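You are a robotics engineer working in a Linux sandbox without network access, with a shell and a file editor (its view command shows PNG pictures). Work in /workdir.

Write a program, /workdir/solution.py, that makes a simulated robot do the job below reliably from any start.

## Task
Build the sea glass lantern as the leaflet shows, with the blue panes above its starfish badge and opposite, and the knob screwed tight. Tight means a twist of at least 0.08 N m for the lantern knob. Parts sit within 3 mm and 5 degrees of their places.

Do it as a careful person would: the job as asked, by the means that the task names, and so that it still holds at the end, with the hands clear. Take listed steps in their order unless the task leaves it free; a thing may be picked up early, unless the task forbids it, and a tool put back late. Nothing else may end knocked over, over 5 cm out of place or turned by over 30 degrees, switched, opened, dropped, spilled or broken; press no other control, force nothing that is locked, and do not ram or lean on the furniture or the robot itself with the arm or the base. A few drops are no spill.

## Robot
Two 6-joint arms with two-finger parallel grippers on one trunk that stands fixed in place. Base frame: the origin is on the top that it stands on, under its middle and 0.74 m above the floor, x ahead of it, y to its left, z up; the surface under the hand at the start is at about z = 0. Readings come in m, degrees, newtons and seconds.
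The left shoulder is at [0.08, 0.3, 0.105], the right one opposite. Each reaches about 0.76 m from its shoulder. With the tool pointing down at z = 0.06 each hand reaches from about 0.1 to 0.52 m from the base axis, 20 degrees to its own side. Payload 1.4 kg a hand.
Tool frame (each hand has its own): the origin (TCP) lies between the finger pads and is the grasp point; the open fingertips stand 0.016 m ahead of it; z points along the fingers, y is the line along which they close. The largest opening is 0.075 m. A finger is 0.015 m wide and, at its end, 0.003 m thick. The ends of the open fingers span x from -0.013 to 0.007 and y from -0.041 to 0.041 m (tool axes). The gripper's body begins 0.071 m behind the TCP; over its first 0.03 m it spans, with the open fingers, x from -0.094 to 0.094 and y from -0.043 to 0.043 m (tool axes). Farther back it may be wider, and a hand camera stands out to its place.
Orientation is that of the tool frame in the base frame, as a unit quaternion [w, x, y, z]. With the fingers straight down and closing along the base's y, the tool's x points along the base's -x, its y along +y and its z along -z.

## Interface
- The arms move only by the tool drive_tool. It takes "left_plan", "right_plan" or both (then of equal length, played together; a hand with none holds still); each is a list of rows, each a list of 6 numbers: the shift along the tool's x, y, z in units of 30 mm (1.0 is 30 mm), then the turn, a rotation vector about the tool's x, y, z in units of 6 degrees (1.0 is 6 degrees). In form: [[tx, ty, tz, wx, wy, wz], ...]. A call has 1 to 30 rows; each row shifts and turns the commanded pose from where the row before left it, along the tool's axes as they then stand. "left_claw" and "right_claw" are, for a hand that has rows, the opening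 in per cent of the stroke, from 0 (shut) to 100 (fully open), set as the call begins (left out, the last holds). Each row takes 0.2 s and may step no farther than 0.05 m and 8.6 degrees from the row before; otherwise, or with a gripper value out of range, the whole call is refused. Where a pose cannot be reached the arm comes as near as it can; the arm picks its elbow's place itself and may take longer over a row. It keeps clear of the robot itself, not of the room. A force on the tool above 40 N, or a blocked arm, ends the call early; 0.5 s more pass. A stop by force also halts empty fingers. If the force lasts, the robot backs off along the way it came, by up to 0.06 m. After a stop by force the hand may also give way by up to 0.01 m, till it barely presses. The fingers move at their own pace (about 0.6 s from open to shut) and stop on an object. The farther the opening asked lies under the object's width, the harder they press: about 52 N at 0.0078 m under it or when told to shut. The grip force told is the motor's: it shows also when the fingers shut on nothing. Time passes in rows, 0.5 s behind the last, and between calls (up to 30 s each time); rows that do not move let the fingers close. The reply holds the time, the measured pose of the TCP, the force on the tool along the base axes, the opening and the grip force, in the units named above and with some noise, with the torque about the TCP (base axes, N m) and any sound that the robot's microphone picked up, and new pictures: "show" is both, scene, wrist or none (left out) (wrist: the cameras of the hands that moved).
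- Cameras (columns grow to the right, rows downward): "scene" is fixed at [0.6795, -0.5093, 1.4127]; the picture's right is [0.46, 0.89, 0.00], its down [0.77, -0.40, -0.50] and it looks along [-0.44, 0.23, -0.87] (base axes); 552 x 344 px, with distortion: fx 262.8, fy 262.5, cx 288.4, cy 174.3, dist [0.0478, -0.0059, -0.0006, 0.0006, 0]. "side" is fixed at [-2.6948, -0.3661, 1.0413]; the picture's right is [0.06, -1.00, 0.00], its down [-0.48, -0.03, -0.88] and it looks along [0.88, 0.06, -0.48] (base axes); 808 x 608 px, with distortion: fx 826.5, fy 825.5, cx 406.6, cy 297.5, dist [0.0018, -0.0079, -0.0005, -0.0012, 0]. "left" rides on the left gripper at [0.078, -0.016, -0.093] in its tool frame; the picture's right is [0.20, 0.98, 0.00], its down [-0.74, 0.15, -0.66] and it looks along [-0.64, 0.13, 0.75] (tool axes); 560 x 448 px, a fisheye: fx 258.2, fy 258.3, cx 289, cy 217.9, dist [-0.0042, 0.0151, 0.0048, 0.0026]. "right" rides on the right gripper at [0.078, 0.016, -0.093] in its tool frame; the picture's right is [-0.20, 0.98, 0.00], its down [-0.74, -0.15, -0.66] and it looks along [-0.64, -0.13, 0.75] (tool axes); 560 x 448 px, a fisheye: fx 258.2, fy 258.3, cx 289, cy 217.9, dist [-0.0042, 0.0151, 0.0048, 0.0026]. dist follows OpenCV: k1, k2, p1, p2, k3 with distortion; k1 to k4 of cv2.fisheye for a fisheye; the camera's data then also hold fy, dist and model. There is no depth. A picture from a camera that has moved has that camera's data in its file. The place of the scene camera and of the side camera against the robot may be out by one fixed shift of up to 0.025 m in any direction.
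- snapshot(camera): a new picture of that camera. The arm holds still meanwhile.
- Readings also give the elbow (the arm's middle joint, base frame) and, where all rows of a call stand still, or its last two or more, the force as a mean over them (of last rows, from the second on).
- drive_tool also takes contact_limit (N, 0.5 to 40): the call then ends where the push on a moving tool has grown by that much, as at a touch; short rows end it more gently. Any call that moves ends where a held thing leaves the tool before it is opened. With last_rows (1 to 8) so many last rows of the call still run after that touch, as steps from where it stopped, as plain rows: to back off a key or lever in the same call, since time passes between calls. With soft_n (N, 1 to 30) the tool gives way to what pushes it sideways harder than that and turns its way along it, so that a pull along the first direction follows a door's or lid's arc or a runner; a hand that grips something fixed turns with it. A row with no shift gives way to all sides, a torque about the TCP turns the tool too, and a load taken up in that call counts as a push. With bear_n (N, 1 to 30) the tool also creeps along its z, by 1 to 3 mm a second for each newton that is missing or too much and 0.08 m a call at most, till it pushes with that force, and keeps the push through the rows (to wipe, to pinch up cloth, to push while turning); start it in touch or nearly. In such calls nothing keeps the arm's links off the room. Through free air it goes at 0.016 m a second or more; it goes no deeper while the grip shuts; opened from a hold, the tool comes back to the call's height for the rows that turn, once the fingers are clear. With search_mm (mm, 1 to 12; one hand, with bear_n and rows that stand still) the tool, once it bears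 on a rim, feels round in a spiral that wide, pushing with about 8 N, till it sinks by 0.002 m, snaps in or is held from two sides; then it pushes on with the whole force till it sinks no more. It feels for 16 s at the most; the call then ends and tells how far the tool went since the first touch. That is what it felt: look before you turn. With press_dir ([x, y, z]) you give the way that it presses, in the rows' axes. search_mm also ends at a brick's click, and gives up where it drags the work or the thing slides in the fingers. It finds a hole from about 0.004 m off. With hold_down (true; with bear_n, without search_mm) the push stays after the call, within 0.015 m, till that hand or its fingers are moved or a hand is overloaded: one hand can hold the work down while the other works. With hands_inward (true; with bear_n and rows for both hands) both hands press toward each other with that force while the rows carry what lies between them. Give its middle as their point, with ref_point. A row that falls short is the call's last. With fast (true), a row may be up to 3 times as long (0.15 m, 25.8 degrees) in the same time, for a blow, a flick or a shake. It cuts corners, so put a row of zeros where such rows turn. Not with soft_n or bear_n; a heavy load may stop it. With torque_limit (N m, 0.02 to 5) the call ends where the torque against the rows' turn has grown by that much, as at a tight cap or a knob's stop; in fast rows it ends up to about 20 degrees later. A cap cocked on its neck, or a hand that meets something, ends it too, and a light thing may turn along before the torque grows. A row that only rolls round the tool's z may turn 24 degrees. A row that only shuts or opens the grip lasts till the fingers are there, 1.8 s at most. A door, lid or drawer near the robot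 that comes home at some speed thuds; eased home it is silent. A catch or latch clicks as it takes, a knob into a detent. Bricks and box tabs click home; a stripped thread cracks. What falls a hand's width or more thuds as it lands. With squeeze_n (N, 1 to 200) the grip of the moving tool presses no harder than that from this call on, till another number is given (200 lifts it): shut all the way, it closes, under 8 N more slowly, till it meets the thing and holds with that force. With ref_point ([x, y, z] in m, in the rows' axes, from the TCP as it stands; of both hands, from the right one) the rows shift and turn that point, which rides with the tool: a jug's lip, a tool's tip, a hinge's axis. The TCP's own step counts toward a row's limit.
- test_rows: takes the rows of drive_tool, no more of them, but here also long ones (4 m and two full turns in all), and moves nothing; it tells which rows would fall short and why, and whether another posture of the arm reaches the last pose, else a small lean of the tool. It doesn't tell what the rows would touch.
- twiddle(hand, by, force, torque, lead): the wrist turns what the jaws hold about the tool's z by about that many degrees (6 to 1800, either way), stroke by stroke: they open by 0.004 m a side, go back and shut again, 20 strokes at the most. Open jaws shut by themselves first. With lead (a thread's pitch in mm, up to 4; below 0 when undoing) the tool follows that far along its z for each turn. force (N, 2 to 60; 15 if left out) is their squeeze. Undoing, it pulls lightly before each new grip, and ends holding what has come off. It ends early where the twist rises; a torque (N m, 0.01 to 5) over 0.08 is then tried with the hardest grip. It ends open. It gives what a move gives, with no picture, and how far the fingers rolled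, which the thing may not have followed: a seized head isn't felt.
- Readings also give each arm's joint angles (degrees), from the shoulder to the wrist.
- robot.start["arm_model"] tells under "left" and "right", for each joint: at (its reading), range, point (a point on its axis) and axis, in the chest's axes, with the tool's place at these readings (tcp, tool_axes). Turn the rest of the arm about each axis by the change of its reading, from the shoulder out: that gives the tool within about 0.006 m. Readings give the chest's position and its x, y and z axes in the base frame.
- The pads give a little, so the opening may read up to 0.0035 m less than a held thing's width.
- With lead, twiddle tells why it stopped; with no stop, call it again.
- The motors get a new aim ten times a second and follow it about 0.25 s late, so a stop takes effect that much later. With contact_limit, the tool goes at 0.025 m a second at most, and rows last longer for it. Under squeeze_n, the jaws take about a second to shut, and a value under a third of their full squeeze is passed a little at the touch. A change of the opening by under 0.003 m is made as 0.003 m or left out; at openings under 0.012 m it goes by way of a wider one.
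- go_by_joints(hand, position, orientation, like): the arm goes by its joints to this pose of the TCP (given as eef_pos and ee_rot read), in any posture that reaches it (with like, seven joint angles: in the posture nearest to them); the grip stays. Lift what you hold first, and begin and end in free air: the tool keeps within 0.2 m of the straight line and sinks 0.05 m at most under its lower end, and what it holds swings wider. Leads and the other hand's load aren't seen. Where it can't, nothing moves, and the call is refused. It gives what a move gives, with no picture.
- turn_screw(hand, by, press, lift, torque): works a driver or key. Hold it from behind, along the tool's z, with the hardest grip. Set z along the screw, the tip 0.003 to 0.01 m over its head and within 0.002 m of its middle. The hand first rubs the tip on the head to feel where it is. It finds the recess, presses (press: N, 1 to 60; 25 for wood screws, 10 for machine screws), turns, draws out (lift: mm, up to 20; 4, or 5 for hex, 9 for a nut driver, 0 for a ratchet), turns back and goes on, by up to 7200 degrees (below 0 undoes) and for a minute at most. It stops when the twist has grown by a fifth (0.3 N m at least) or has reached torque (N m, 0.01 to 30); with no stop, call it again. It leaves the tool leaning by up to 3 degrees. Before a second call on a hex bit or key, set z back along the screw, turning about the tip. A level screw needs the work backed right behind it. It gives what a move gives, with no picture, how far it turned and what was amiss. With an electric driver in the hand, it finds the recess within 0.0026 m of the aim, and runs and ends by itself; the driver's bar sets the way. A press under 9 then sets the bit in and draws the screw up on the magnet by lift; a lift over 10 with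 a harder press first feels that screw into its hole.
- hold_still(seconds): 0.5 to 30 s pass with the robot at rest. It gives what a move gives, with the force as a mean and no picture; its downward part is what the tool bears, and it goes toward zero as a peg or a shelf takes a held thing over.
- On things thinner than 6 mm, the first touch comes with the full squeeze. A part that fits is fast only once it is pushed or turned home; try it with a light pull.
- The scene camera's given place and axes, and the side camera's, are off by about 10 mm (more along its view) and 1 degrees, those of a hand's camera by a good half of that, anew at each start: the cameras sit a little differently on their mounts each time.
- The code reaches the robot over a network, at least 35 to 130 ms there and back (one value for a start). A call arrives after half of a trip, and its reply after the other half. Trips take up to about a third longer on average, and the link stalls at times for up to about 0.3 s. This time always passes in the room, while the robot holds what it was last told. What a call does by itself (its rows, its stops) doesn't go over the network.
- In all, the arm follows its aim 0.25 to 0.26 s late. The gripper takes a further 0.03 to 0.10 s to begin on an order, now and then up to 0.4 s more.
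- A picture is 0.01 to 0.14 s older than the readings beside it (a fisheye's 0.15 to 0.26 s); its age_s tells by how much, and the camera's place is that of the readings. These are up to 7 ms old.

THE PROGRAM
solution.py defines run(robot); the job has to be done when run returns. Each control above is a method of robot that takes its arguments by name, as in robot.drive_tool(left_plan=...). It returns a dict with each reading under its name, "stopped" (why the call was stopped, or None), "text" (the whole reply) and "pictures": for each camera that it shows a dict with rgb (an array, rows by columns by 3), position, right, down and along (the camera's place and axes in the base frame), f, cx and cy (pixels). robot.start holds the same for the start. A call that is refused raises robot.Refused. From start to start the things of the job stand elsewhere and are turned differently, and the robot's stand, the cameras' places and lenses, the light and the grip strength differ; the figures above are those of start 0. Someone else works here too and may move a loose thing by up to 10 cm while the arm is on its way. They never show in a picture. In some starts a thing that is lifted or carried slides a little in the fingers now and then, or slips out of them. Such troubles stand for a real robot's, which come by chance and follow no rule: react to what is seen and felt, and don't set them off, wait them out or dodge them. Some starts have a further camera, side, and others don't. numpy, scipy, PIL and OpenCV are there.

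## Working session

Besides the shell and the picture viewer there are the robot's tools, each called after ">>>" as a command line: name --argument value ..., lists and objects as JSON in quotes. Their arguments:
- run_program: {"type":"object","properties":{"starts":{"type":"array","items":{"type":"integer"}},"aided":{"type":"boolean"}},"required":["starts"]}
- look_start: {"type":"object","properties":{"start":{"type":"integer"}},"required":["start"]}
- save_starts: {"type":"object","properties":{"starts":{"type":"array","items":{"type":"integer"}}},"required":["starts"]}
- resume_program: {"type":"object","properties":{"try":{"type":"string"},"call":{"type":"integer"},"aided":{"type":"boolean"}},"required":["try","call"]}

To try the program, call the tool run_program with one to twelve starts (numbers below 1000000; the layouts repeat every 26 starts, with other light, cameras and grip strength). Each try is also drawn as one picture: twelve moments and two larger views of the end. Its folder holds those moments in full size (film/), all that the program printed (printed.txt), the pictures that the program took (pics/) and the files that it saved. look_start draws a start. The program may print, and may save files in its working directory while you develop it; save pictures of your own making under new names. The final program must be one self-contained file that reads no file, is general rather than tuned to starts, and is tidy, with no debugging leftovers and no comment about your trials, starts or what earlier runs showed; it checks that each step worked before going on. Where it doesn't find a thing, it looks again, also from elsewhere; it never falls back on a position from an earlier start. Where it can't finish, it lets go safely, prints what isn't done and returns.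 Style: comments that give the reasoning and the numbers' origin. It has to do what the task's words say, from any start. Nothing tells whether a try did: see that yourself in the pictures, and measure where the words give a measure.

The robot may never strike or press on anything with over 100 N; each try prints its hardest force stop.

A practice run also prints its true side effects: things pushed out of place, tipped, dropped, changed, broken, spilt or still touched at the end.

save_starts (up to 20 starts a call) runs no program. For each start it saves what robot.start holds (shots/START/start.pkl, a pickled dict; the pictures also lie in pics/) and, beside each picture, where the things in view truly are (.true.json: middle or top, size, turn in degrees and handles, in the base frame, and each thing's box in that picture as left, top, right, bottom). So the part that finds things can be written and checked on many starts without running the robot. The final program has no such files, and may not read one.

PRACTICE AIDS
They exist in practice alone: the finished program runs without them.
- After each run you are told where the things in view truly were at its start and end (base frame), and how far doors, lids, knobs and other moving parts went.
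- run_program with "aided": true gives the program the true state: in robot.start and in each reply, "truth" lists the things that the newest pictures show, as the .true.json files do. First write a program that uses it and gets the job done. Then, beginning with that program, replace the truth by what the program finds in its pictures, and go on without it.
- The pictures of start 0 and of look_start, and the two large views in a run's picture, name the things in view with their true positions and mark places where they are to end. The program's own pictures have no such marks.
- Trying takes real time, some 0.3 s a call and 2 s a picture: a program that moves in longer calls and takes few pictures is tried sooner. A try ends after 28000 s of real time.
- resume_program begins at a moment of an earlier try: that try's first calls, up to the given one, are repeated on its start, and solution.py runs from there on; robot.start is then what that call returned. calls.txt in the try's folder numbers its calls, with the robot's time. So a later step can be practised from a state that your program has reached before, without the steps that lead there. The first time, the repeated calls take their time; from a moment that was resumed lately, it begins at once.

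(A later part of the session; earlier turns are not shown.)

```bash
cd /workdir && wc -l src/*.py && cat build.py && cat src/o_job.py
```

```text
    94 src/a_geom.py
   176 src/b_shape.py
    89 src/c_view.py
   189 src/d_parts.py
    90 src/e_belief.py
   130 src/f_chain.py
   112 src/g_fit.py
   175 src/h_search.py
   274 src/i_world.py
   205 src/j_plan.py
   174 src/k_arm.py
   155 src/l_kit.py
   130 src/m_grip.py
   199 src/n_move.py
   370 src/o_job.py
    79 src/z_debug.py
  2641 total
"""build.py [final|extra.py ...]: joins src/[a-y]_*.py into solution.py"""
import glob,sys,re
text=''.join(open(f).read() for f in sorted(glob.glob('/workdir/src/[a-y]_*.py')))
if sys.argv[1:]==['final']:
    text=''.join(l for l in text.splitlines(True) if not re.match(r'\s*debug(_\w+)?\(',l))
else:
    text+=open('/workdir/src/z_debug.py').read()+''.join('\n\n'+open(f).read() for f in sys.argv[1:])
compile(text,'solution.py','exec')
open('/workdir/solution.py','w').write(text)
print(len(text.splitlines()),'lines')


# ----------------------------------------------------------------------------------------------
# The job, in the leaflet's order.
# ----------------------------------------------------------------------------------------------

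DETOUR = 25         # what it costs to lay a part down and grip it anew
TRIES = 8           # for each step
TWIST = 0.11        # N m: the 0.08 asked for, and the noise of the torque reading


class Job:
    def __init__(self, robot):
        self.world = World(robot.start)
        self.planner = Planner(self.world, robot.start)
        self.arm = Arm(robot, self.world, self.planner)
        self.mover = Mover(self.world, self.arm)
        self.kit = None
        self.random = np.random.default_rng(0)
        self.todo, self.fitted = [], []

    # Choosing grips, and places to lay a part down.

    def free_spots(self, thing):
        """The two roomiest level places within easy reach, between the arm's foot and the kit."""
        world, foot = self.world, self.world.chain.points[0]
        x, y = np.meshgrid(*[np.arange(-0.4, 0.4, 0.015)] * 2)
        spots = np.c_[x.ravel(), y.ravel(), 0 * x.ravel()] + foot * (1, 1, 0)
        known = ConvexHull(np.vstack([foot] + [apply(top.pose(), top.shape.corners)
                                               for top, _, _ in world.floors])[:, :2]).equations
        spots = spots[(spots[:, :2] @ known[:, :2].T + known[:, 2]).max(1) < -20 * MM]
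        spots[:, 2] = world.floor(spots)
        radius = thing.shape.radius
        steps = np.ptp([world.floor(spots + (radius + 10 * MM) * rot(EZ * a * DEG)[:, 0])
                        for a in range(0, 360, 30)] + [spots[:, 2]], axis=0)
        spots = spots[(steps == 0) & (spots[:, 2] <= BOARD * MM)]
        room = np.min([shape.distance(apply(inv(T), spots + (0, 0, 0.06)))
                       for shape, T in self.planner.fixed], 0) - 0.04
        for other in set(world.things) - {thing}:
            points = apply(other.pose(), other.shape.cloud)
            points = thin(points[points[:, 2] > (BOARD + 4) * MM, :2], 10 * MM)
            room = np.minimum(room, np.linalg.norm(spots[:, None, :2] - points, axis=2).min(1))
        reach = np.linalg.norm((spots - foot)[:, :2], axis=1)
        worth = np.minimum(room - radius, 0.07) - 0.4 * np.abs(reach - 0.29)
        worth[room < radius + 15 * MM] = -np.inf
        chosen = []
        while len(chosen) < 2 and np.isfinite(worth).any():
            chosen.append(spots[worth.argmax()])
            worth[np.linalg.norm(spots - chosen[-1], axis=1) < 0.08] = -np.inf
        return chosen

    def rests(self, thing, handling, unsteady=False):
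        """Where a part can be laid down: in its empty racks, or on free spots. Low over the table
        the hand turns a part by 80 degrees at most, so a round one may have to be let go unsteady,
        at 20 or 110 degrees, from where it tips upright or onto its side."""
        rests, shape = [], thing.shape
        tilts = {POST: (90,), PANE: ()}.get(handling, shape.tilts[:2])
        if unsteady:
            tilts = () if shape.period else (20, 110) + shape.tilts[2:]
        elif handling in (POST, PANE):
            name, seats, depth = ("post", POST_SEATS, 16) if handling is POST else ("pane", PANE_SEATS, 14)
            rests = [Seat(self.kit.racks[name], local, depth) for local in seats]
            others = [other for other in self.world.things if other is not thing and other.shape.loose]
            rests = [rest for rest in rests
                     if all(np.linalg.norm(rest.miss(other)) > 25 * MM for other in others)]
        poses = [shape.resting(yaw, tilt) for tilt in tilts
                 for yaw in range(0, 360 if tilt % 180 else max(shape.period, 1), 30)]
        return rests + [Seat(None, shift(*spot) @ T) for spot in self.free_spots(thing) for T in poses]

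    def choose(self, thing, handling, seat, failures):
        """The grip to take, how far to lift, and where to go then: to the seat, or to a rest from
        which there is a grip for the seat. After failures the costs are mixed up, so that the same
        is not tried again, and the margins are smaller."""
        planner, grips, leeway = self.planner, handling.grips, min(failures, 3)

        def rate(goal):
            return rate_seat(planner, thing, goal, handling, grips, leeway)[0].min(0)

        if not thing.shape.period:      # a round part's y axis is taken level
            thing.turn(spin(heading(thing.pose()[2, :2])))
        miss, lift = seat.miss(thing), handling.lift
        if np.hypot(*miss[:2]) < 20 * MM:       # it is stuck on the way into its seat
            lift = max(lift, seat.clear + 4 * MM - miss[2])
        start = rate_grips(planner, thing, thing.pose(), handling, grips, leeway, lift)[0]
        end = np.where(handling.final, rate(seat), np.inf)
        costs = handling.costs + 2 * failures * self.random.random(len(grips))
        stops, goals, turns = [start.min(0), end], [None, seat], turns_of(thing.shape)
        # Rests are weighed if the direct way is dear, and unsteady ones if there is no other.
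        reserves = [(2 * DETOUR, False), (10 * DETOUR, True)]
        for _ in range(40):
            stops[0] = start.min(0)
            legs = np.array(stops)[:, None] + stops + costs
            length, after = dijkstra(legs.min(2) + DETOUR, indices=1, return_predecessors=True)
            if reserves and length[0] > reserves[0][0]:
                goals += self.rests(thing, handling, reserves.pop(0)[1])
                stops += map(rate, goals[len(stops):])
                continue
            if not np.isfinite(length[0]):
                break
            k = legs[0, after[0]].argmin()
            turn = start[:, k].argmin()
            room = self.mover.aside(thing.pose() @ turns[turn] @ grips[k], handling.open)[2]
            if room > (1 - leeway / 3) * MM:
                debug("choose", thing.name, "cost %.1f" % (length[0] - DETOUR), "tilt %.0f" % (angle_between(grips[k][:3, 2], -EZ) * np.sign(grips[k][0, 2])), "height %.0f x %.0f" % (grips[k][2, 3] / MM, grips[k][0, 3] / MM), "goal", after[0], goals[after[0]].pose()[:3, 2:].T.ravel().round(2))
                thing.turn(turns[turn])
                return grips[k], lift, goals[after[0]]
            start[turn, k] = np.inf
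        raise Trouble(f"the hand finds no way to take the {thing.name} to its place")

    def park(self, thing, handling):
        """Lays the held part down where that is easiest."""
        hold = self.mover.hold(thing)[None]
        rests = self.rests(thing, handling)
        costs = [rate_seat(self.planner, thing, rest, handling, hold, 2)[0].min() for rest in rests]
        for k in np.argsort(costs)[:3]:
            with suppress(Trouble):
                self.mover.put(thing, handling, rests[k])
            if not self.arm.held:
                return
        raise Trouble(f"no place to lay the {thing.name} down")

    # Fitting one part.

    def seated(self, thing, seat):
        """Whether the last picture shows the part in its seat."""
        return thing in self.world.things and not self.arm.held \
            and thing.fit.seen > 8 and thing.fit.match > 0.7 and seat.holds(thing)

    def release(self, handling):
        self.arm.open(max(handling.open, self.arm.opening))
        with suppress(Trouble):
            self.mover.withdraw()

    def recover(self, thing, handling, seat, regrip):
        """Looks for where things are now. A part that is still held gets one more try as it is."""
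        arm, kit = self.arm, self.kit
        if not arm.held:
            self.release(handling)
        kit.refind(kit.base)
        if arm.held and regrip:
            self.park(thing, handling)
        if not arm.held:
            if thing.parent in kit.racks.values():
                kit.refind(thing.parent)
            kit.refind(thing, [seat.pose()])

    def bring(self, thing, handling, seat, failures):
        """Takes a part to its seat, laying it down on the way as often as its grips need."""
        for _ in range(5):
            goal = seat
            if not self.arm.held:
                hold, lift, goal = self.choose(thing, handling, seat, failures)
                self.mover.pick(thing, handling, hold, lift, 0.6 if failures else 0.75)
            self.mover.put(thing, handling, goal, 6 + 2 * failures,
                           self.catches if goal.frame is self.kit.roof else None)
            if goal is seat:
                break
            self.kit.refind(thing)
        # A pane can wedge a centimetre short of home, which shows only from the side.
        if handling is PANE or not self.seated(thing, seat):
            self.kit.inspect(thing)
            debug_miss("inspected", thing, seat)
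        if not self.seated(thing, seat):
            raise Trouble("it does not sit in its place")

    def fit(self, thing, handling, seat):
        debug("=====", thing.name)
        for count in range(TRIES):
            try:
                if count:
                    self.recover(thing, handling, seat, count % 2 == 0)
                elif thing.shape.radius < SMALL:
                    self.kit.refind(thing)      # how a small part lies shows only from near by
                if not self.seated(thing, seat):
                    self.bring(thing, handling, seat, count)
                thing.hand_over(seat.frame)
                return
            except Trouble as trouble:
                debug("TROUBLE", trouble)
                reason = trouble
        raise Trouble(f"{thing.name}: {reason}")

    # The knob.

    def knob_height(self):
        """Looks, and tells how far the knob is over the roof's cap."""
        knob, roof = self.kit.knob, self.kit.roof
        roof.loosen(slack(roof, (1, 1, 0.3), (0.3, 0.3, 1)))        # its play in the frame
        self.world.jostle(roof)
        self.arm.look(roof)
        return (inv(roof.pose()) @ knob.pose())[2, 3] - CAP * MM

    def catches(self, knob, seat, offset, _):
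        """Sets the knob on the stud. If the thread has caught, a light pull lifts the roof too."""
        mover, roof = self.mover, self.kit.roof
        mover.nudge_to(knob, seat, np.r_[offset, -0.5 * MM])
        debug("landed", self.knob_height() / MM)
        resting, before = roof.local, seat.pose(z=-0.5 * MM)
        mover.nudge_to(knob, seat, np.r_[offset, 6 * MM])
        roof.loosen(slack(roof, (0.5, 0.5, 3), 1.5))
        height = self.knob_height()
        debug("pulled", height / MM, "roof", (roof.local[2, 3] - resting[2, 3]) / MM)
        roof.put(self.kit.base, resting, slack(roof, 0.5, 0.3))
        if height > 10 * MM:
            return False
        self.arm.nudge(knob.pose()[:3, 3], (before - knob.pose())[:3, 3])
        return True

    def sweep(self):
        """The grip and the headings for a stroke round the knob, of up to 105 degrees. The less the
        hand leans, the less the soft wrist has to bear."""
        knob, planner = self.kit.knob, self.planner
        headings, strokes = np.arange(180, -180, -5), []
        for tilt in (30, 35, 40, 45):
            hands = np.array([shift(*knob.pose()[:3, 3]) @ spin(a) @ grip(tilt, 9) for a in headings])
            q, reached = planner.solve(hands, leeway=-1)
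            reached &= planner.clearance(q, 45 * MM, planner.obstacles([knob])) > 2 * MM
            for first, last in np.flatnonzero(np.diff(np.r_[0, reached, 0])).reshape(-1, 2):
                count = min(last - first, 22)
                strokes.append((count - 0.4 * tilt, tilt, headings[(first + last - count) // 2:][:count]))
        _, tilt, headings = max(strokes, key=lambda stroke: stroke[0], default=(0, 0, []))
        if len(headings) < 7:
            raise Trouble("the arm has no room to turn the knob")
        debug("sweep", headings[0], headings[-1], tilt)
        return grip(tilt, 9), headings

    def screw(self):
        """The hand cannot stand upright over the lantern, so it swings round the knob, leaning,
        stroke by stroke. The thread has 6 turns of 1 mm. Once the knob is tight the pads slip on
        it, at 0.007 N m for each newton of squeeze, which spares the thread. They would soon walk
        off it, so the twist is read every 35 degrees."""
        arm, mover, base, knob = self.arm, self.mover, self.kit.base, self.kit.knob
        hold, headings = self.sweep()
        legs = np.array_split(np.arange(1, len(headings)), (len(headings) + 5) // 7)

        def hands():
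            """Swinging round the base's axis draws the loose roof toward the middle."""
            axis = apply(base.pose(), (inv(base.pose()) @ knob.pose())[2, 3] * EZ)
            return np.array([shift(*axis) @ spin(a) @ hold for a in headings])

        middle = len(headings) // 2
        knob.turn(spin(headings[middle] - heading(knob.pose()[:3, 0])))
        mover.reach(knob, KNOB, hold)
        arm.follow(self.planner.solve(hands())[0][middle::-1], rest=2, touching=True)
        # The reading holds the joints' friction too, some 0.07 N m, which free strokes show.
        free, tight, turned, height = [[0.07] for _ in legs], 0, 0, self.knob_height()
        while tight < 2:
            if turned > 10 * 360:
                raise Trouble("the knob does not come tight")
            mover.centre(hands()[0])
            mover.clasp(knob, KNOB, 30 if turned < 7.5 * 360 else 45)
            route = self.planner.solve(hands())[0]
            for leg, readings in zip(legs, free):
                # A push of 1.5 N keeps the roof down.
                arm.follow([q + arm.strain(q, -1.5 * EZ) for q in route[leg]], rest=2, touching=True)
                turned += 5 * len(leg)
                torque = arm.reply["right_torque"][2]
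                debug("leg", leg[0], "torque", torque, "over %.2f" % (torque - np.median(readings)))
                if height < 3.5 * MM and torque - np.median(readings) > TWIST:
                    tight += 1
                    break
                tight = 0
                readings.append(torque)
            arm.follow(route[leg[-1] - 1::-1], rest=2, touching=True, wait=2, right_claw=arm.claw(42 * MM))
            arm.anchor()
            knob.loosen(slack(knob, 0.5, 0.5))
            height = self.knob_height()
            debug("stroke", turned, "torque", torque, "height %.1f" % (height / MM), "match %.2f" % knob.fit.match, "roof", self.kit.roof.local[:2, 3] / MM)
        arm.follow(route[1:middle], touching=True)

    def tighten(self):
        for count in range(3):
            try:
                if count:
                    self.release(KNOB)
                    self.kit.refind(self.kit.base)
                self.screw()
                return self.release(KNOB)
            except Trouble as trouble:
                debug("TROUBLE", trouble)
                reason = trouble
        self.release(KNOB)
        raise reason

    # The whole.

    def steps(self):
        """Each seat, with the like parts that can go there and their handling. Far seats come
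        before near ones, which would be in the arm's way. The heights are those measured on the
        built lantern."""
        kit, base, foot = self.kit, self.kit.base, self.world.chain.points[0]

        def outward(items):
            return sorted(items, key=lambda item: np.linalg.norm((item.pose()[:3, 3] - foot)[:2]))

        steps = [([kit.holder], HOLDER, Seat(base, shift(z=DECK * MM), entry=6)),
                 ([kit.candle], CANDLE, Seat(kit.holder, shift(z=3 * MM), entry=19))]
        sockets = [Seat(base, shift(x * PITCH * MM, y * PITCH * MM, 14.6 * MM), entry=17.4)
                   for x, y in CORNERS]
        posts = outward(kit.posts)[::-1]
        steps += [(posts, POST, seat) for seat in outward(sockets)[::-1]]
        # A pane has to pass between the posts' pins before it meets their grooves.
        for colour, turns in (("blue", (0, 180)), ("green", (90, 270))):
            slots = [Seat(base, spin(turn) @ shift(0, -PITCH * MM, DECK * MM), entry=95, clear=105, drop=50)
                     for turn in turns]
            panes = outward(pane for pane in kit.panes if colour in pane.name)
            steps += [(panes, PANE, seat) for seat in outward(slots)[::-1]]
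        return steps + [([kit.frame], FRAME, Seat(base, shift(z=127 * MM), entry=10)),
                        ([kit.roof], ROOF, Seat(base, shift(z=129 * MM), entry=8)),
                        ([kit.knob], KNOB, Seat(kit.roof, shift(z=(CAP + 7.5) * MM), entry=2.5))]

    def handiest(self, parts, handling, seat):
        """The first of some like parts that the hand has a way for."""
        for thing in parts[:-1]:
            with suppress(Trouble):
                self.choose(thing, handling, seat, 0)
                return thing
        return parts[-1]

    def build(self):
        if not self.kit:
            self.kit = Kit(self.world, self.arm)
            self.todo = self.steps()
        while self.todo:
            parts, handling, seat = self.todo[0]
            thing = self.handiest(parts, handling, seat)
            self.fit(thing, handling, seat)
            parts.remove(thing)
            self.fitted.append((thing, self.todo.pop(0)[2]))
            debug_save(self, str(13 - len(self.todo)))
        self.tighten()

    def astray(self):
        """The parts under the knob that a last look from two sides finds out of place."""
        self.kit.inspect(self.kit.base)
        debug("last look", *["%s %.0f %.2f %.1f %.1f;" % (t.name.split()[-1], t.fit.seen, t.fit.match, np.linalg.norm(s.miss(t, t.shape.middle)) / MM, s.skew(t)) for t, s in self.fitted])
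        return [thing.name for thing, seat in self.fitted[:-1]
                if not seat.holds(thing) or thing.fit.seen > 15 and thing.fit.match < 0.4]

    def leave(self):
        """Lays down what is still held, and takes the hand well clear of the lantern."""
        arm, thing = self.arm, self.arm.held
        if thing:
            handling = self.todo[0][1]
            with suppress(Trouble):
                self.park(thing, handling)
            if arm.held:        # then straight down, till it bears on something
                height = apply(thing.pose(), thing.shape.corners)[:, 2].min()
                with suppress(Trouble):
                    arm.slide(shift(z=-height) @ self.world.tool.pose(), 5 * MM, contact_limit=8)
                thing.hand_over(None)
                self.release(handling)
        if self.kit:
            self.kit.survey(SURVEY[:1])


def run(robot):
    job = Job(robot)
    try:
        job.build()
        debug("DONE")
        for name in job.astray():
            print(f"Not done: the {name} no longer sits in its place")
    except Exception as trouble:        # whatever it is, the hand must not be left gripping
        debug("GAVE UP", trouble, "" if isinstance(trouble, Trouble) else __import__("traceback").format_exc())
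        counts = Counter(parts[0].name for parts, _, _ in job.todo)
        left = [f"fit {count} x {name}" for name, count in counts.items()] if job.kit else ["fit the parts"]
        print(f"Stopped: {trouble}. Not done:", ", ".join(left + ["tighten the knob"]))
    with suppress(Trouble):
        job.leave()
```

```bash
cd /workdir && cat src/n_move.py
```

```text
# ----------------------------------------------------------------------------------------------
# Picking up and putting in. Nothing is forced: the soft wrist would let a pushed part turn in the
# pads, so each part is lined up by sight, and its progress downward tells whether it goes in.
# ----------------------------------------------------------------------------------------------

# Where a part is tried if it does not go in, in steps of 2.5 times its play.
PROBES = np.array([(0, 0), (0, 0), (1, 0), (-1, 0), (0, 1), (0, -1), (1, 1), (-1, -1), (1, -1), (-1, 1)])


class Mover:
    def __init__(self, world, arm):
        self.world, self.arm, self.planner = world, arm, arm.planner

    def aside(self, hand, opening):
        """The roomiest straight way for the open hand, from this pose out into free air: poses
        7.5 mm apart, the last one's joint angles, and the least room on the way."""
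        planner, best, choice = self.planner, -np.inf, None
        obstacles = planner.obstacles()
        back, distances = -hand[:3, 2], 7.5 * MM * np.arange(1, 15)
        for k, way in enumerate((back, unit(back + EZ), EZ, unit(back + unit(back * (1, 1, 0))))):
            poses = np.array([shift(*way * distance) @ hand for distance in distances])
            q, reached = planner.solve(poses)
            room = np.where(reached, planner.clearance(q, opening, obstacles), -1)
            least = np.minimum.accumulate(room)
            worth = np.minimum(least, 5 * MM) + 0.3 * np.minimum(room, 20 * MM) \
                - 0.02 * np.abs(distances - 45 * MM) - 0.2 * MM * k
            end = 3 + worth[3:].argmax()
            if worth[end] > best:
                best, choice = worth[end], (poses[:end + 1], q[end], least[end])
        return choice

    def confirm(self, thing, least):
        self.arm.look(*self.world.carriers(thing) or [thing])      # a rack moves with its board
        if thing.fit.seen > 8 and thing.fit.match < least:
            raise Trouble(f"the {thing.name} is not where it was")

    def centre(self, hand):
        """Makes up for what friction has left of a move to this pose of the hand."""
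        pads = apply(self.world.tool.pose(), 6 * MM * EZ)
        miss = apply(hand, 6 * MM * EZ) - pads
        debug("grip miss", miss / MM)
        if np.linalg.norm(miss) > 8 * MM:
            raise Trouble("something is in the hand's way")
        if np.abs(miss).max() > 1.5 * MM:
            self.arm.nudge(pads, miss, rest=1)

    def reach(self, thing, handling, hold, least=0.75):
        """Brings the open fingers round a thing, with two looks on the way."""
        arm = self.arm
        arm.travel(self.aside(thing.pose() @ hold, handling.open)[1], handling.open, rest=3, show="wrist")
        self.confirm(thing, least)
        way, _, room = self.aside(thing.pose() @ hold, handling.open)
        if room < 0:
            raise Trouble(f"no room for the fingers at the {thing.name}")
        arm.slide(way[2], rest=3, show="wrist")
        self.confirm(thing, least)
        arm.slide(thing.pose() @ hold, 6 * MM, rest=2)
        self.centre(thing.pose() @ hold)

    def clasp(self, thing, handling, squeeze):
        self.arm.shut(squeeze)
        # The pads give, so the opening reads up to 3.5 mm under the width.
        if not max(handling.width - 5 * MM, handling.width / 2) < self.arm.opening < handling.width + 3 * MM:
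            raise Trouble(f"the fingers did not close on the {thing.name}")

    def pick(self, thing, handling, hold, lift, least):
        arm, world = self.arm, self.world
        self.reach(thing, handling, hold, least)
        self.clasp(thing, handling, handling.squeeze)
        world.jostle(thing.parent)
        thing.hand_over(world.hand)
        arm.held, arm.grasp = thing, arm.opening
        thing.loosen(in_pads(thing, (0.6, 2, 0.6), (2, 0.5, 2)))
        try:
            arm.slide(shift(z=lift) @ world.tool.pose(), 6 * MM, rest=3, show="wrist", touching=True)
        except Trouble:     # it may still be in its rack, which must not be dragged along
            arm.held = None
            thing.hand_over(None)
            raise
        # Once free, it lies midway between the pads, and flat faces lie flush with them.
        askew = 0.3 if thing.shape.period else 50
        thing.confine(world.hand, inv(hold), in_pads(thing, (50, 0.2, 50), (askew, 50, askew)))
        arm.look()
        debug("in hand", to_twist(hold @ thing.local) / np.repeat([MM, DEG], 3), "opening", arm.opening)

    def hold(self, thing):
        """The hand in the axes of the thing that it holds."""
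        return inv(self.world.hand.local @ thing.local)

    def over(self, thing, seat, offset, height):
        """The joint angles that hold the thing this far above where it is clear of its seat. The
        wrist stands as it must at the entry, so only the large joints are left to move."""
        hold = self.hold(thing)
        hand = seat.pose(*offset, seat.entry) @ hold
        q, reached = self.planner.solve(hand[None], leeway=5)
        if not reached[0]:
            raise Trouble(f"the arm cannot hold the {thing.name} over its place")
        return self.planner.raised(self.planner.nearest(hand, q[0]), inv(hold)[:3, 3],
                                   seat.clear - seat.entry + height)

    def arrive(self, thing, handling, seat):
        """Carries the thing to above its seat, and returns the height at which to let go. The arm
        ends a long move up to 8 mm off. A slide in the fingers calls for a new plan."""
        for _ in range(3):
            cost, let_go = rate_seat(self.planner, thing, seat, handling, self.hold(thing)[None], 4)
            if not np.isfinite(cost.min()):
                raise Trouble(f"the {thing.name} cannot be put in as it is held")
            seat.local, hold = seat.local @ turns_of(thing.shape)[cost.argmin()], self.hold(thing)
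            self.arm.travel(self.over(thing, seat, (0, 0), 20 * MM), rest=3, show="wrist")
            self.arm.look(*self.world.carriers(seat.frame))
            debug_miss("arrive", thing, seat)
            if np.abs(to_twist(inv(hold) @ self.hold(thing)) / np.repeat([MM, DEG], 3)).max() < 4:
                break
        group = [] if seat.frame is None else [seat.frame, *self.world.riders(seat.frame)]
        seen = np.array([member.fit.seen for member in group])
        if seen.sum() > 20 and seen @ [member.fit.match for member in group] < 0.55 * seen.sum():
            raise Trouble(f"the {seat.frame.name} is not where it was")
        return let_go[cost.argmin(), 0]

    def nudge_to(self, thing, seat, spot):
        """Nudges the held thing toward a spot above its seat; returns what is left."""
        foot = thing.pose()[:3, 3]
        self.arm.nudge(foot, seat.pose(*spot)[:3, 3] - foot)
        debug_miss("nudge %.0f" % (spot[2] / MM), thing, seat)
        return seat.miss(thing) - spot

    def line_up(self, thing, handling, seat, offset):
        """Brings the held thing to 2 mm over the entry; False if something is in its way."""
        self.arm.follow([self.over(thing, seat, offset, 7 * MM)], 4 * MM, rest=3, show="wrist",
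                        touching=True)
        self.arm.look(*self.world.carriers(seat.frame))
        debug_miss("hover", thing, seat)
        for height in sorted({seat.clear, seat.entry}, reverse=True):
            for count in range(4):
                miss = self.nudge_to(thing, seat, np.r_[offset, height + 2 * MM])
                if np.abs(miss[:2]).max() < handling.play and miss[2] < 1.2 * MM:
                    break
                if count and miss[2] > 2.5 * MM:
                    return False
        return True

    def lower(self, thing, seat, offset, let_go):
        """Lowers the lined-up thing to the height at which to let go; False if it sticks."""
        for depth in (2 * MM, 6 * MM):
            if depth < seat.entry + 1 * MM:
                miss = self.nudge_to(thing, seat, np.r_[offset, seat.entry - depth])
                if miss[2] > 3 * MM or np.hypot(*miss[:2]) > 4 * MM:
                    return False
        # A long way has a check half way down. At the end the thing is aimed 1 mm too deep.
        way = seat.entry - let_go
        for height in [seat.entry - 25 * MM] * int(way > 40 * MM) + [let_go - 1 * MM]:
            self.arm.slide(seat.pose(z=height) @ self.hold(thing), 4 * MM, rest=3, show="wrist",
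                           touching=True)
            self.world.jostle(seat.frame)
            self.arm.look()
            debug_miss("down %.0f" % (height / MM), thing, seat)
            miss = seat.miss(thing)
            if miss[2] - height > np.clip(way / 2, 4 * MM, 10 * MM) + 1 * MM \
                    or seat.entry and (np.hypot(*miss[:2]) > 5 * MM or seat.skew(thing) > 5):
                return False
        return True

    def draw_out(self, thing, seat):
        self.world.jostle(seat.frame)
        if seat.miss(thing)[2] < seat.clear - 8 * MM:
            self.arm.slide(seat.pose(z=seat.clear + 2 * MM) @ self.hold(thing), 5 * MM, touching=True)

    def put(self, thing, handling, seat, trials=6, goes_in=None):
        """Puts the held thing into its seat, and draws the hand back."""
        let_go = self.arrive(thing, handling, seat)
        try:
            for offset in 2.5 * handling.play * PROBES[:trials]:
                debug("TRIAL", offset / MM)
                if self.line_up(thing, handling, seat, offset) \
                        and (goes_in or self.lower)(thing, seat, offset, let_go):
                    break
                self.draw_out(thing, seat)
            else:
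                raise Trouble(f"the {thing.name} does not go in")
        except Trouble:
            if self.arm.held:
                self.draw_out(thing, seat)
                self.arm.follow([self.over(thing, seat, (0, 0), 15 * MM)], 4 * MM, touching=True)
            raise
        self.arm.open(handling.open)
        if seat.entry:
            thing.put(seat.frame, seat.local, slack(thing, 0.8, 0.8))
        else:
            thing.hand_over(seat.frame)
            thing.loosen(slack(thing, 2, 2))
        self.withdraw()
        self.world.jostle(seat.frame)
        self.arm.look(thing)
        debug_miss("left", thing, seat)

    def withdraw(self):
        self.arm.slide(self.aside(self.world.tool.pose(), self.arm.opening)[0][-1], rest=3, show="wrist")
```

```bash
cd /workdir && cat src/m_grip.py src/l_kit.py
```

```text
# ----------------------------------------------------------------------------------------------
# Ways to hold each part, places to put it, and the choice among them.
# ----------------------------------------------------------------------------------------------

def grip(tilt, lowest, across=0.0):
    """The hand in a part's axes: closing along y round y = across, leaning by tilt, with the
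    fingers' lowest point at a height (mm)."""
    T = spin(180 - tilt, EY)
    tips = apply(T, MM * np.array([(7, 0, 16), (-13, 0, 16)]))
    return shift(-apply(T, (0, 0, 6 * MM))[0], across * MM, lowest * MM - tips[:, 2].min()) @ T


def turning_grips(height, most=165):
    """Grips for a part that is not upright: the fingers' ends close on its axis, at a height."""
    return [(shift(z=height * MM) @ spin(180 - tilt, EY) @ shift(2 * MM, 0, -10 * MM), 1)
            for tilt in range(-most, most + 1, 15)]


class Handling:
    """grips: (hand in the part's axes, cost); `turning` ones serve only to lay it down anew.
    width: of the part between the pads; gap: how much wider they open; squeeze (N); lift: how far
    it must go straight up to be free; play: how exactly it must meet its seat."""

    def __init__(self, shape, grips, turning, width, gap, squeeze, lift, play):
        balls = hand_probe(round(width) + 4)
        rows = [(T, cost, k < len(grips)) for k, (T, cost) in enumerate(grips + turning)
                if (shape.distance(apply(T, balls[:, :3])) > balls[:, 3] / 2).all()]
        self.grips, self.costs, self.final = map(np.array, zip(*rows))
        self.width, self.open, self.squeeze = width * MM, (width + gap) * MM, squeeze
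        self.lift, self.play = lift * MM, play * MM


HOLDER = Handling(holder_shape(), [(grip(tilt, low), abs(tilt) / 10 + (low - 8) / 2)
                                   for tilt in range(-30, 41, 10) for low in (8, 12)],
                  turning_grips(11), width=50, gap=18, squeeze=25, lift=15, play=0.6)
CANDLE = Handling(candle_shape(), [(grip(tilt, 23), abs(tilt) / 10) for tilt in range(-50, 61, 10)],
                  turning_grips(24), width=38, gap=26, squeeze=20, lift=15, play=0.7)
# The arm cannot hold the hand upright at the height of the posts' tops, so it leans.
POST = Handling(post_shape(), [(grip(tilt, low), tilt / 25 + low / 15)
                               for tilt in range(30, 72, 2) for low in (96, 86, 76, 66, 56)]
                + [(T, 12) for T, _ in turning_grips(75, 60)],
                turning_grips(60, 120), width=18, gap=24, squeeze=200, lift=24, play=0.5)
PANE = Handling(pane_shape("glass"), [(grip(tilt, low), abs(tilt) / 30 + (70 - low) / 30)
                                      for tilt in range(-50, 66, 5) for low in range(70, 39, -5)],
                [], width=4, gap=18, squeeze=40, lift=22, play=0.7)
FRAME = Handling(frame_shape(), [(grip(tilt, 1.5, PITCH * side), abs(tilt) / 15)
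                                 for tilt in range(-30, 46, 5) for side in (-1, 1)],
                 [], width=24, gap=20, squeeze=50, lift=15, play=0.7)
ROOF = Handling(roof_shape(), [(grip(tilt, 36), abs(tilt) / 15) for tilt in range(-30, 56, 5)],
                [], width=35.8, gap=26, squeeze=40, lift=15, play=0.7)
KNOB = Handling(knob_shape(), [(grip(tilt, 9), abs(tilt - 35) / 15) for tilt in range(20, 66, 5)],
                turning_grips(19), width=27.5, gap=26, squeeze=20, lift=15, play=0.6)


class Seat:
    """A part's pose in a frame (a thing; None: the table). In mm above that: entry, where it meets
    what guides it; clear, where it can touch nothing; drop, from where it may be left to fall."""

    def __init__(self, frame, local, entry=0.0, clear=0.0, drop=0.0):
        self.frame, self.local = frame, local
        self.entry, self.clear, self.drop = entry * MM, max(entry, clear) * MM, drop * MM

    def origin(self):
        return np.eye(4) if self.frame is None else self.frame.pose()

    def pose(self, x=0.0, y=0.0, z=0.0):
        return self.origin() @ shift(x, y, z) @ self.local

    def miss(self, thing, spot=(0, 0, 0)):
        """How far off a spot of a thing is, along the frame's axes."""
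        return apply(inv(self.origin()) @ thing.pose(), spot) - apply(self.local, spot)

    def skew(self, thing):
        """By how many degrees a thing is turned out of the seat, as far as that shows."""
        R, period = (inv(self.pose()) @ thing.pose())[:3, :3], thing.shape.period
        return max(angle_between(R[:, 2], EZ), abs(wrap(heading(R[:, 0]), period)) if period else 0)

    def holds(self, thing):
        """Within the task's 3 mm and 5 degrees. It cannot truly lie too deep, but a rounded rim
        makes it seem so."""
        miss = self.miss(thing, thing.shape.middle)
        miss[2] *= 1 if miss[2] > 0 else 0.3
        return np.linalg.norm(miss) < 2.8 * MM and self.skew(thing) < 5


def turns_of(shape):
    return np.array([spin(a) for a in np.arange(0, 360, shape.period or 15)])


def rate_grips(planner, thing, T, handling, grips, leeway, rise, more=0.0, drop=0.0):
    """The cost of each (turn, grip) for a part at pose T that also has to be carried straight up
    by `rise`, and by some `more` where it may lean; and the height, up to `drop`, at which the
    hand would let go. The leeway is in degrees at a joint's limit, and half as many mm."""
    hands = (T @ turns_of(thing.shape)[:, None] @ grips).reshape(-1, 4, 4)
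    obstacles = planner.obstacles([thing])
    cost, let_go = np.full(len(hands), np.inf), np.zeros(len(hands))
    # The fingers have to point downward and close about level.
    left = np.flatnonzero((hands[:, 2, 2] < -0.2) & (np.abs(hands[:, 2, 1]) < 0.45))
    top, room, cramped = np.zeros((len(hands), 6)), np.zeros(len(hands)), np.zeros(len(hands))
    if len(left):
        top[left], reached = planner.solve(shift(z=rise) @ hands[left], None, leeway)
        # Near its stretch the elbow opens by a degree for each millimetre.
        left = left[reached & (top[left, 2] > planner.limits[2, 0] - leeway + more / MM)]
        room[left] = planner.clearance(top[left], handling.width, obstacles)
        left = left[room[left] > (1 - leeway / 2) * MM]
    if len(left):       # the open hand should be able to come and go along its fingers
        q, reached = planner.solve(shift(z=drop + 10 * MM) @ hands[left] @ shift(z=-30 * MM), top[left])
        cramped[left] = ~reached | (planner.clearance(q, handling.open, obstacles) < 3 * MM)
    for height in np.arange(0, drop + MM, 10 * MM):
        if not len(left):
            break
        q, reached = planner.solve(shift(z=height) @ hands[left], top[left], leeway)
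        gap = np.min([room[left]] + [planner.clearance(q, opening, obstacles)
                                     for opening in (handling.width, handling.open)], 0)
        spare = np.minimum(planner.spare(q), planner.spare(top[left]))
        # With the elbow bent less than 55 degrees the arm overshoots small steps by millimetres.
        own = 0.06 * np.maximum(10 - spare, 0) ** 2 + 0.06 * np.maximum(11 - gap / MM, 0) ** 2 \
            + 0.008 * np.maximum(55 - top[left, 2], 0) ** 2 + 0.15 * height / MM + 0.002 * np.abs(q[:, 4:] - (90, 0)).sum(1) \
            + 15 * np.abs(hands[left, 2, 1]) + 8 * cramped[left]
        better = reached & (gap > (1 - leeway / 2) * MM) & (own < cost[left])
        cost[left[better]], let_go[left[better]] = own[better], height
        left = left[~(reached & (gap > 4 * MM))]
    return cost.reshape(-1, len(grips)), let_go.reshape(-1, len(grips))


def rate_seat(planner, thing, seat, handling, grips, leeway=0.0):
    return rate_grips(planner, thing, seat.pose(), handling, grips, leeway,
                      seat.entry + 2 * MM, seat.clear - seat.entry + 2 * MM, seat.drop)


# ----------------------------------------------------------------------------------------------
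# Finding the kit.
# ----------------------------------------------------------------------------------------------

# Stances (azimuth, reach, height, tilt, roll) from which the camera sees all that the arm can
# reach; the second set also looks round the arm's own foot and behind the lantern. They lie high
# over the tallest part, so they are safe before anything has been seen.
SURVEY = [(-15, 0.22, 0.18, 12, 0), (25, 0.24, 0.18, 12, 0), (65, 0.22, 0.18, 12, 0),
          (45, 0.33, 0.21, 28, 20), (15, 0.33, 0.21, 28, 0), (-10, 0.38, 0.21, 28, -20)]
SECOND_SURVEY = [(-30, 0.3, 0.18, 10, -30), (-30, 0.28, 0.2, 22, 60), (0, 0.3, 0.18, 10, 60),
                 (45, 0.42, 0.22, 35, 60), (75, 0.3, 0.18, 10, 60), (90, 0.28, 0.2, 22, 60)]


class Kit:
    """The things on the bench. The base's axes are turned so that its badge faces along -y."""

    def __init__(self, world, arm):
        self.world, self.arm = world, arm
        self.surveys, self.racks = [SURVEY, SECOND_SURVEY], {}
        # Up first, then round.
        rise = arm.planner.stance(arm.tool.q[0], 0.26, 0.185, 15, 0)
        arm.follow(arm.planner.solve(rise[None])[0], rest=0, right_claw=arm.claw(8 * MM))
        self.shots = self.survey(self.surveys.pop(0))
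        self.base = self.insist("base", self.find_base)
        self.insist("starfish badge", self.find_badge)
        self.find("leaflet", leaflet_shape(), needed=False)
        # Large things first: once known, they are masked out in the search for the others.
        self.roof = self.find("roof", roof_shape())
        self.frame = self.find("top frame", frame_shape())
        self.panes = self.find_board("pane", PANE_RACKS, pane_shape("glass"), PANE_SEATS)
        self.posts = self.find_board("post", POST_RACKS, post_shape(), POST_SEATS)
        self.holder = self.find("candle holder", holder_shape())
        self.candle = self.find("candle", candle_shape())
        self.knob = self.find("knob", knob_shape())
        for thing in (self.roof, self.frame, self.holder, self.candle, self.knob):
            world.settle(thing)
        self.sort_panes()

    def visit(self, postures, *doubted):
        """Pictures from each of these postures that the arm finds a way to."""
        shots = []
        for q in postures:
            with suppress(Trouble):
                self.arm.travel(q, rest=3, show="wrist")
                shots.append(self.arm.look(*doubted))
        return shots

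    def survey(self, stances):
        arm, planner = self.arm, self.arm.planner
        q = planner.solve(np.array([planner.stance(*stance) for stance in stances]))[0]
        return self.visit(q[planner.clearance(q, arm.opening, planner.obstacles(), arm.load) > 20 * MM])

    def inspect(self, thing):
        return self.visit(self.arm.planner.vantages(thing, self.arm.opening, self.arm.load), thing)

    def insist(self, name, attempt, needed=True):
        """What the attempt finds in the pictures so far, or else in more from elsewhere."""
        while True:
            found = attempt()
            if found or (not self.surveys and not needed):
                return found
            if not self.surveys:
                raise Trouble(f"the {name} is not to be seen")
            self.shots += self.survey(self.surveys.pop(0))

    def find_base(self):
        # Till the base has shown how the arm errs, the pictures are too far apart to be joined.
        world, shape = self.world, base_shape()
        for shot in self.shots[1:] + self.shots[:1]:
            found = world.seek(shape, [shot], least=0.8)
            if found:
                base = world.add("base", shape)
                order = sorted(self.shots, key=lambda other: np.abs(other.q - shot.q).sum())
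                world.place(base, (found[0], order))
                world.floors.append((base, (68 * MM, 68 * MM), DECK * MM))
                spots = MM * np.array([(x, y, DECK) for x in (-55, -35, 0, 35, 55) for y in (-36, 36)])
                white = np.median(world.samples(base, spots, EZ, self.shots)[0], 0)
                world.white = white / white[1]
                return base
        return None

    def find_badge(self):
        """The badge is a blue plate, 40 mm wide, round the starfish in the middle of one side."""
        spots = MM * np.array([(x, -68, z) for x in (-15, -11, 11, 15) for z in (19, 23, 27)])
        for turn in (spin(90 * k) for k in range(4)):
            blue = self.world.samples(self.base, apply(turn, spots), -turn[:3, 1], self.shots)[1]["blue"]
            if blue.sum() > 0.4 * (len(blue) + 5):
                self.base.turn(turn)
                return True
        return False

    def find(self, name, shape, needed=True):
        found = self.insist(name, lambda: self.world.seek(shape, self.shots), needed)
        if found:
            thing = self.world.add(name, shape)
            self.world.place(thing, found)
            return thing
        return None

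    def find_board(self, name, racks, shape, seats):
        """A board is sought together with the four parts that stand in its racks."""
        world = self.world
        found = self.insist(name + " board",
                            lambda: world.seek(board_shape(racks, shape, seats), self.shots))
        board = world.add(name + " board", board_shape(racks))
        # They stand on the board itself, so their height and their lean are known closely.
        play = spread(np.array([0.8, 0.3, 0.15]), np.array([0.4, 0.15, 0.3]))
        parts = [world.add(name, shape, board, seat, play) for seat in seats]
        world.place(board, found)
        world.floors.append((board, (130 * MM, 120 * MM), BOARD * MM))
        self.racks[name] = board
        return parts

    def sort_panes(self):
        spots = MM * np.array([(x, 0, z) for x in range(-32, 33, 8) for z in range(30, 88, 8)])
        blueness = []
        for pane in self.panes:
            faces = [self.world.samples(pane, spots, side * EY, self.shots)[1] for side in (-1, 1)]
            blue, green = (sum(face[colour].sum() for face in faces) for colour in ("blue", "green"))
            blueness.append((blue + 1) / (blue + green + 2))
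        debug("blueness", np.round(blueness, 2))
        for rank, k in enumerate(np.argsort(blueness)):
            colour = "green" if rank < 2 else "blue"
            self.panes[k].name, self.panes[k].shape = colour + " pane", pane_shape(colour)

    def refind(self, thing, guesses=()):
        """Looks closely at where a thing was, and then all round, for where it is now. What rides
        on it is sought with it. A find counts once a look aimed at it has borne it out."""
        world, surveys, seen = self.world, [SURVEY, SECOND_SURVEY], []
        riders, shape, before = world.riders(thing), world.whole(thing), thing.pose()
        least = 0.5 if riders else 0.7 if thing is self.base else 0.55     # joints hide edges
        for _ in range(6):
            shots, aim = self.inspect(thing), apply(thing.pose(), shape.middle)
            if shots and not thing.shape.loose and thing.fit.match > 0.75:
                return
            found = shots and world.seek(shape, shots, [thing, *riders], aim,
                                         [thing.pose(), *guesses], least)
            if found and np.linalg.norm(apply(found[0], shape.middle) - aim) < 30 * MM:
                break
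            while surveys and not found:
                seen += self.survey(surveys.pop(0))
                found = seen and world.seek(shape, seen, [thing, *riders], least=least)
            if not found:
                raise Trouble(f"the {thing.name} is not to be seen")
            thing.put(None, found[0], slack(thing, 4, 5))
        T, shots = found
        # Of the turns at which it looks the same, the one nearest to how it stood.
        T = max(T @ turns_of(thing.shape), key=lambda turned: turned[:3, 0] @ before[:3, 0])
        moved = np.linalg.norm(apply(T, shape.middle) - apply(before, shape.middle))
        debug("refind", thing.name, "moved %.1f" % (moved / MM), "tilt %.0f" % angle_between(T[:3, 2], EZ), "at", apply(T, shape.middle).round(3).tolist())
        if shape.loose and not riders or moved > 8 * MM:
            world.place(thing, (T, shots))
            world.settle(thing)
```

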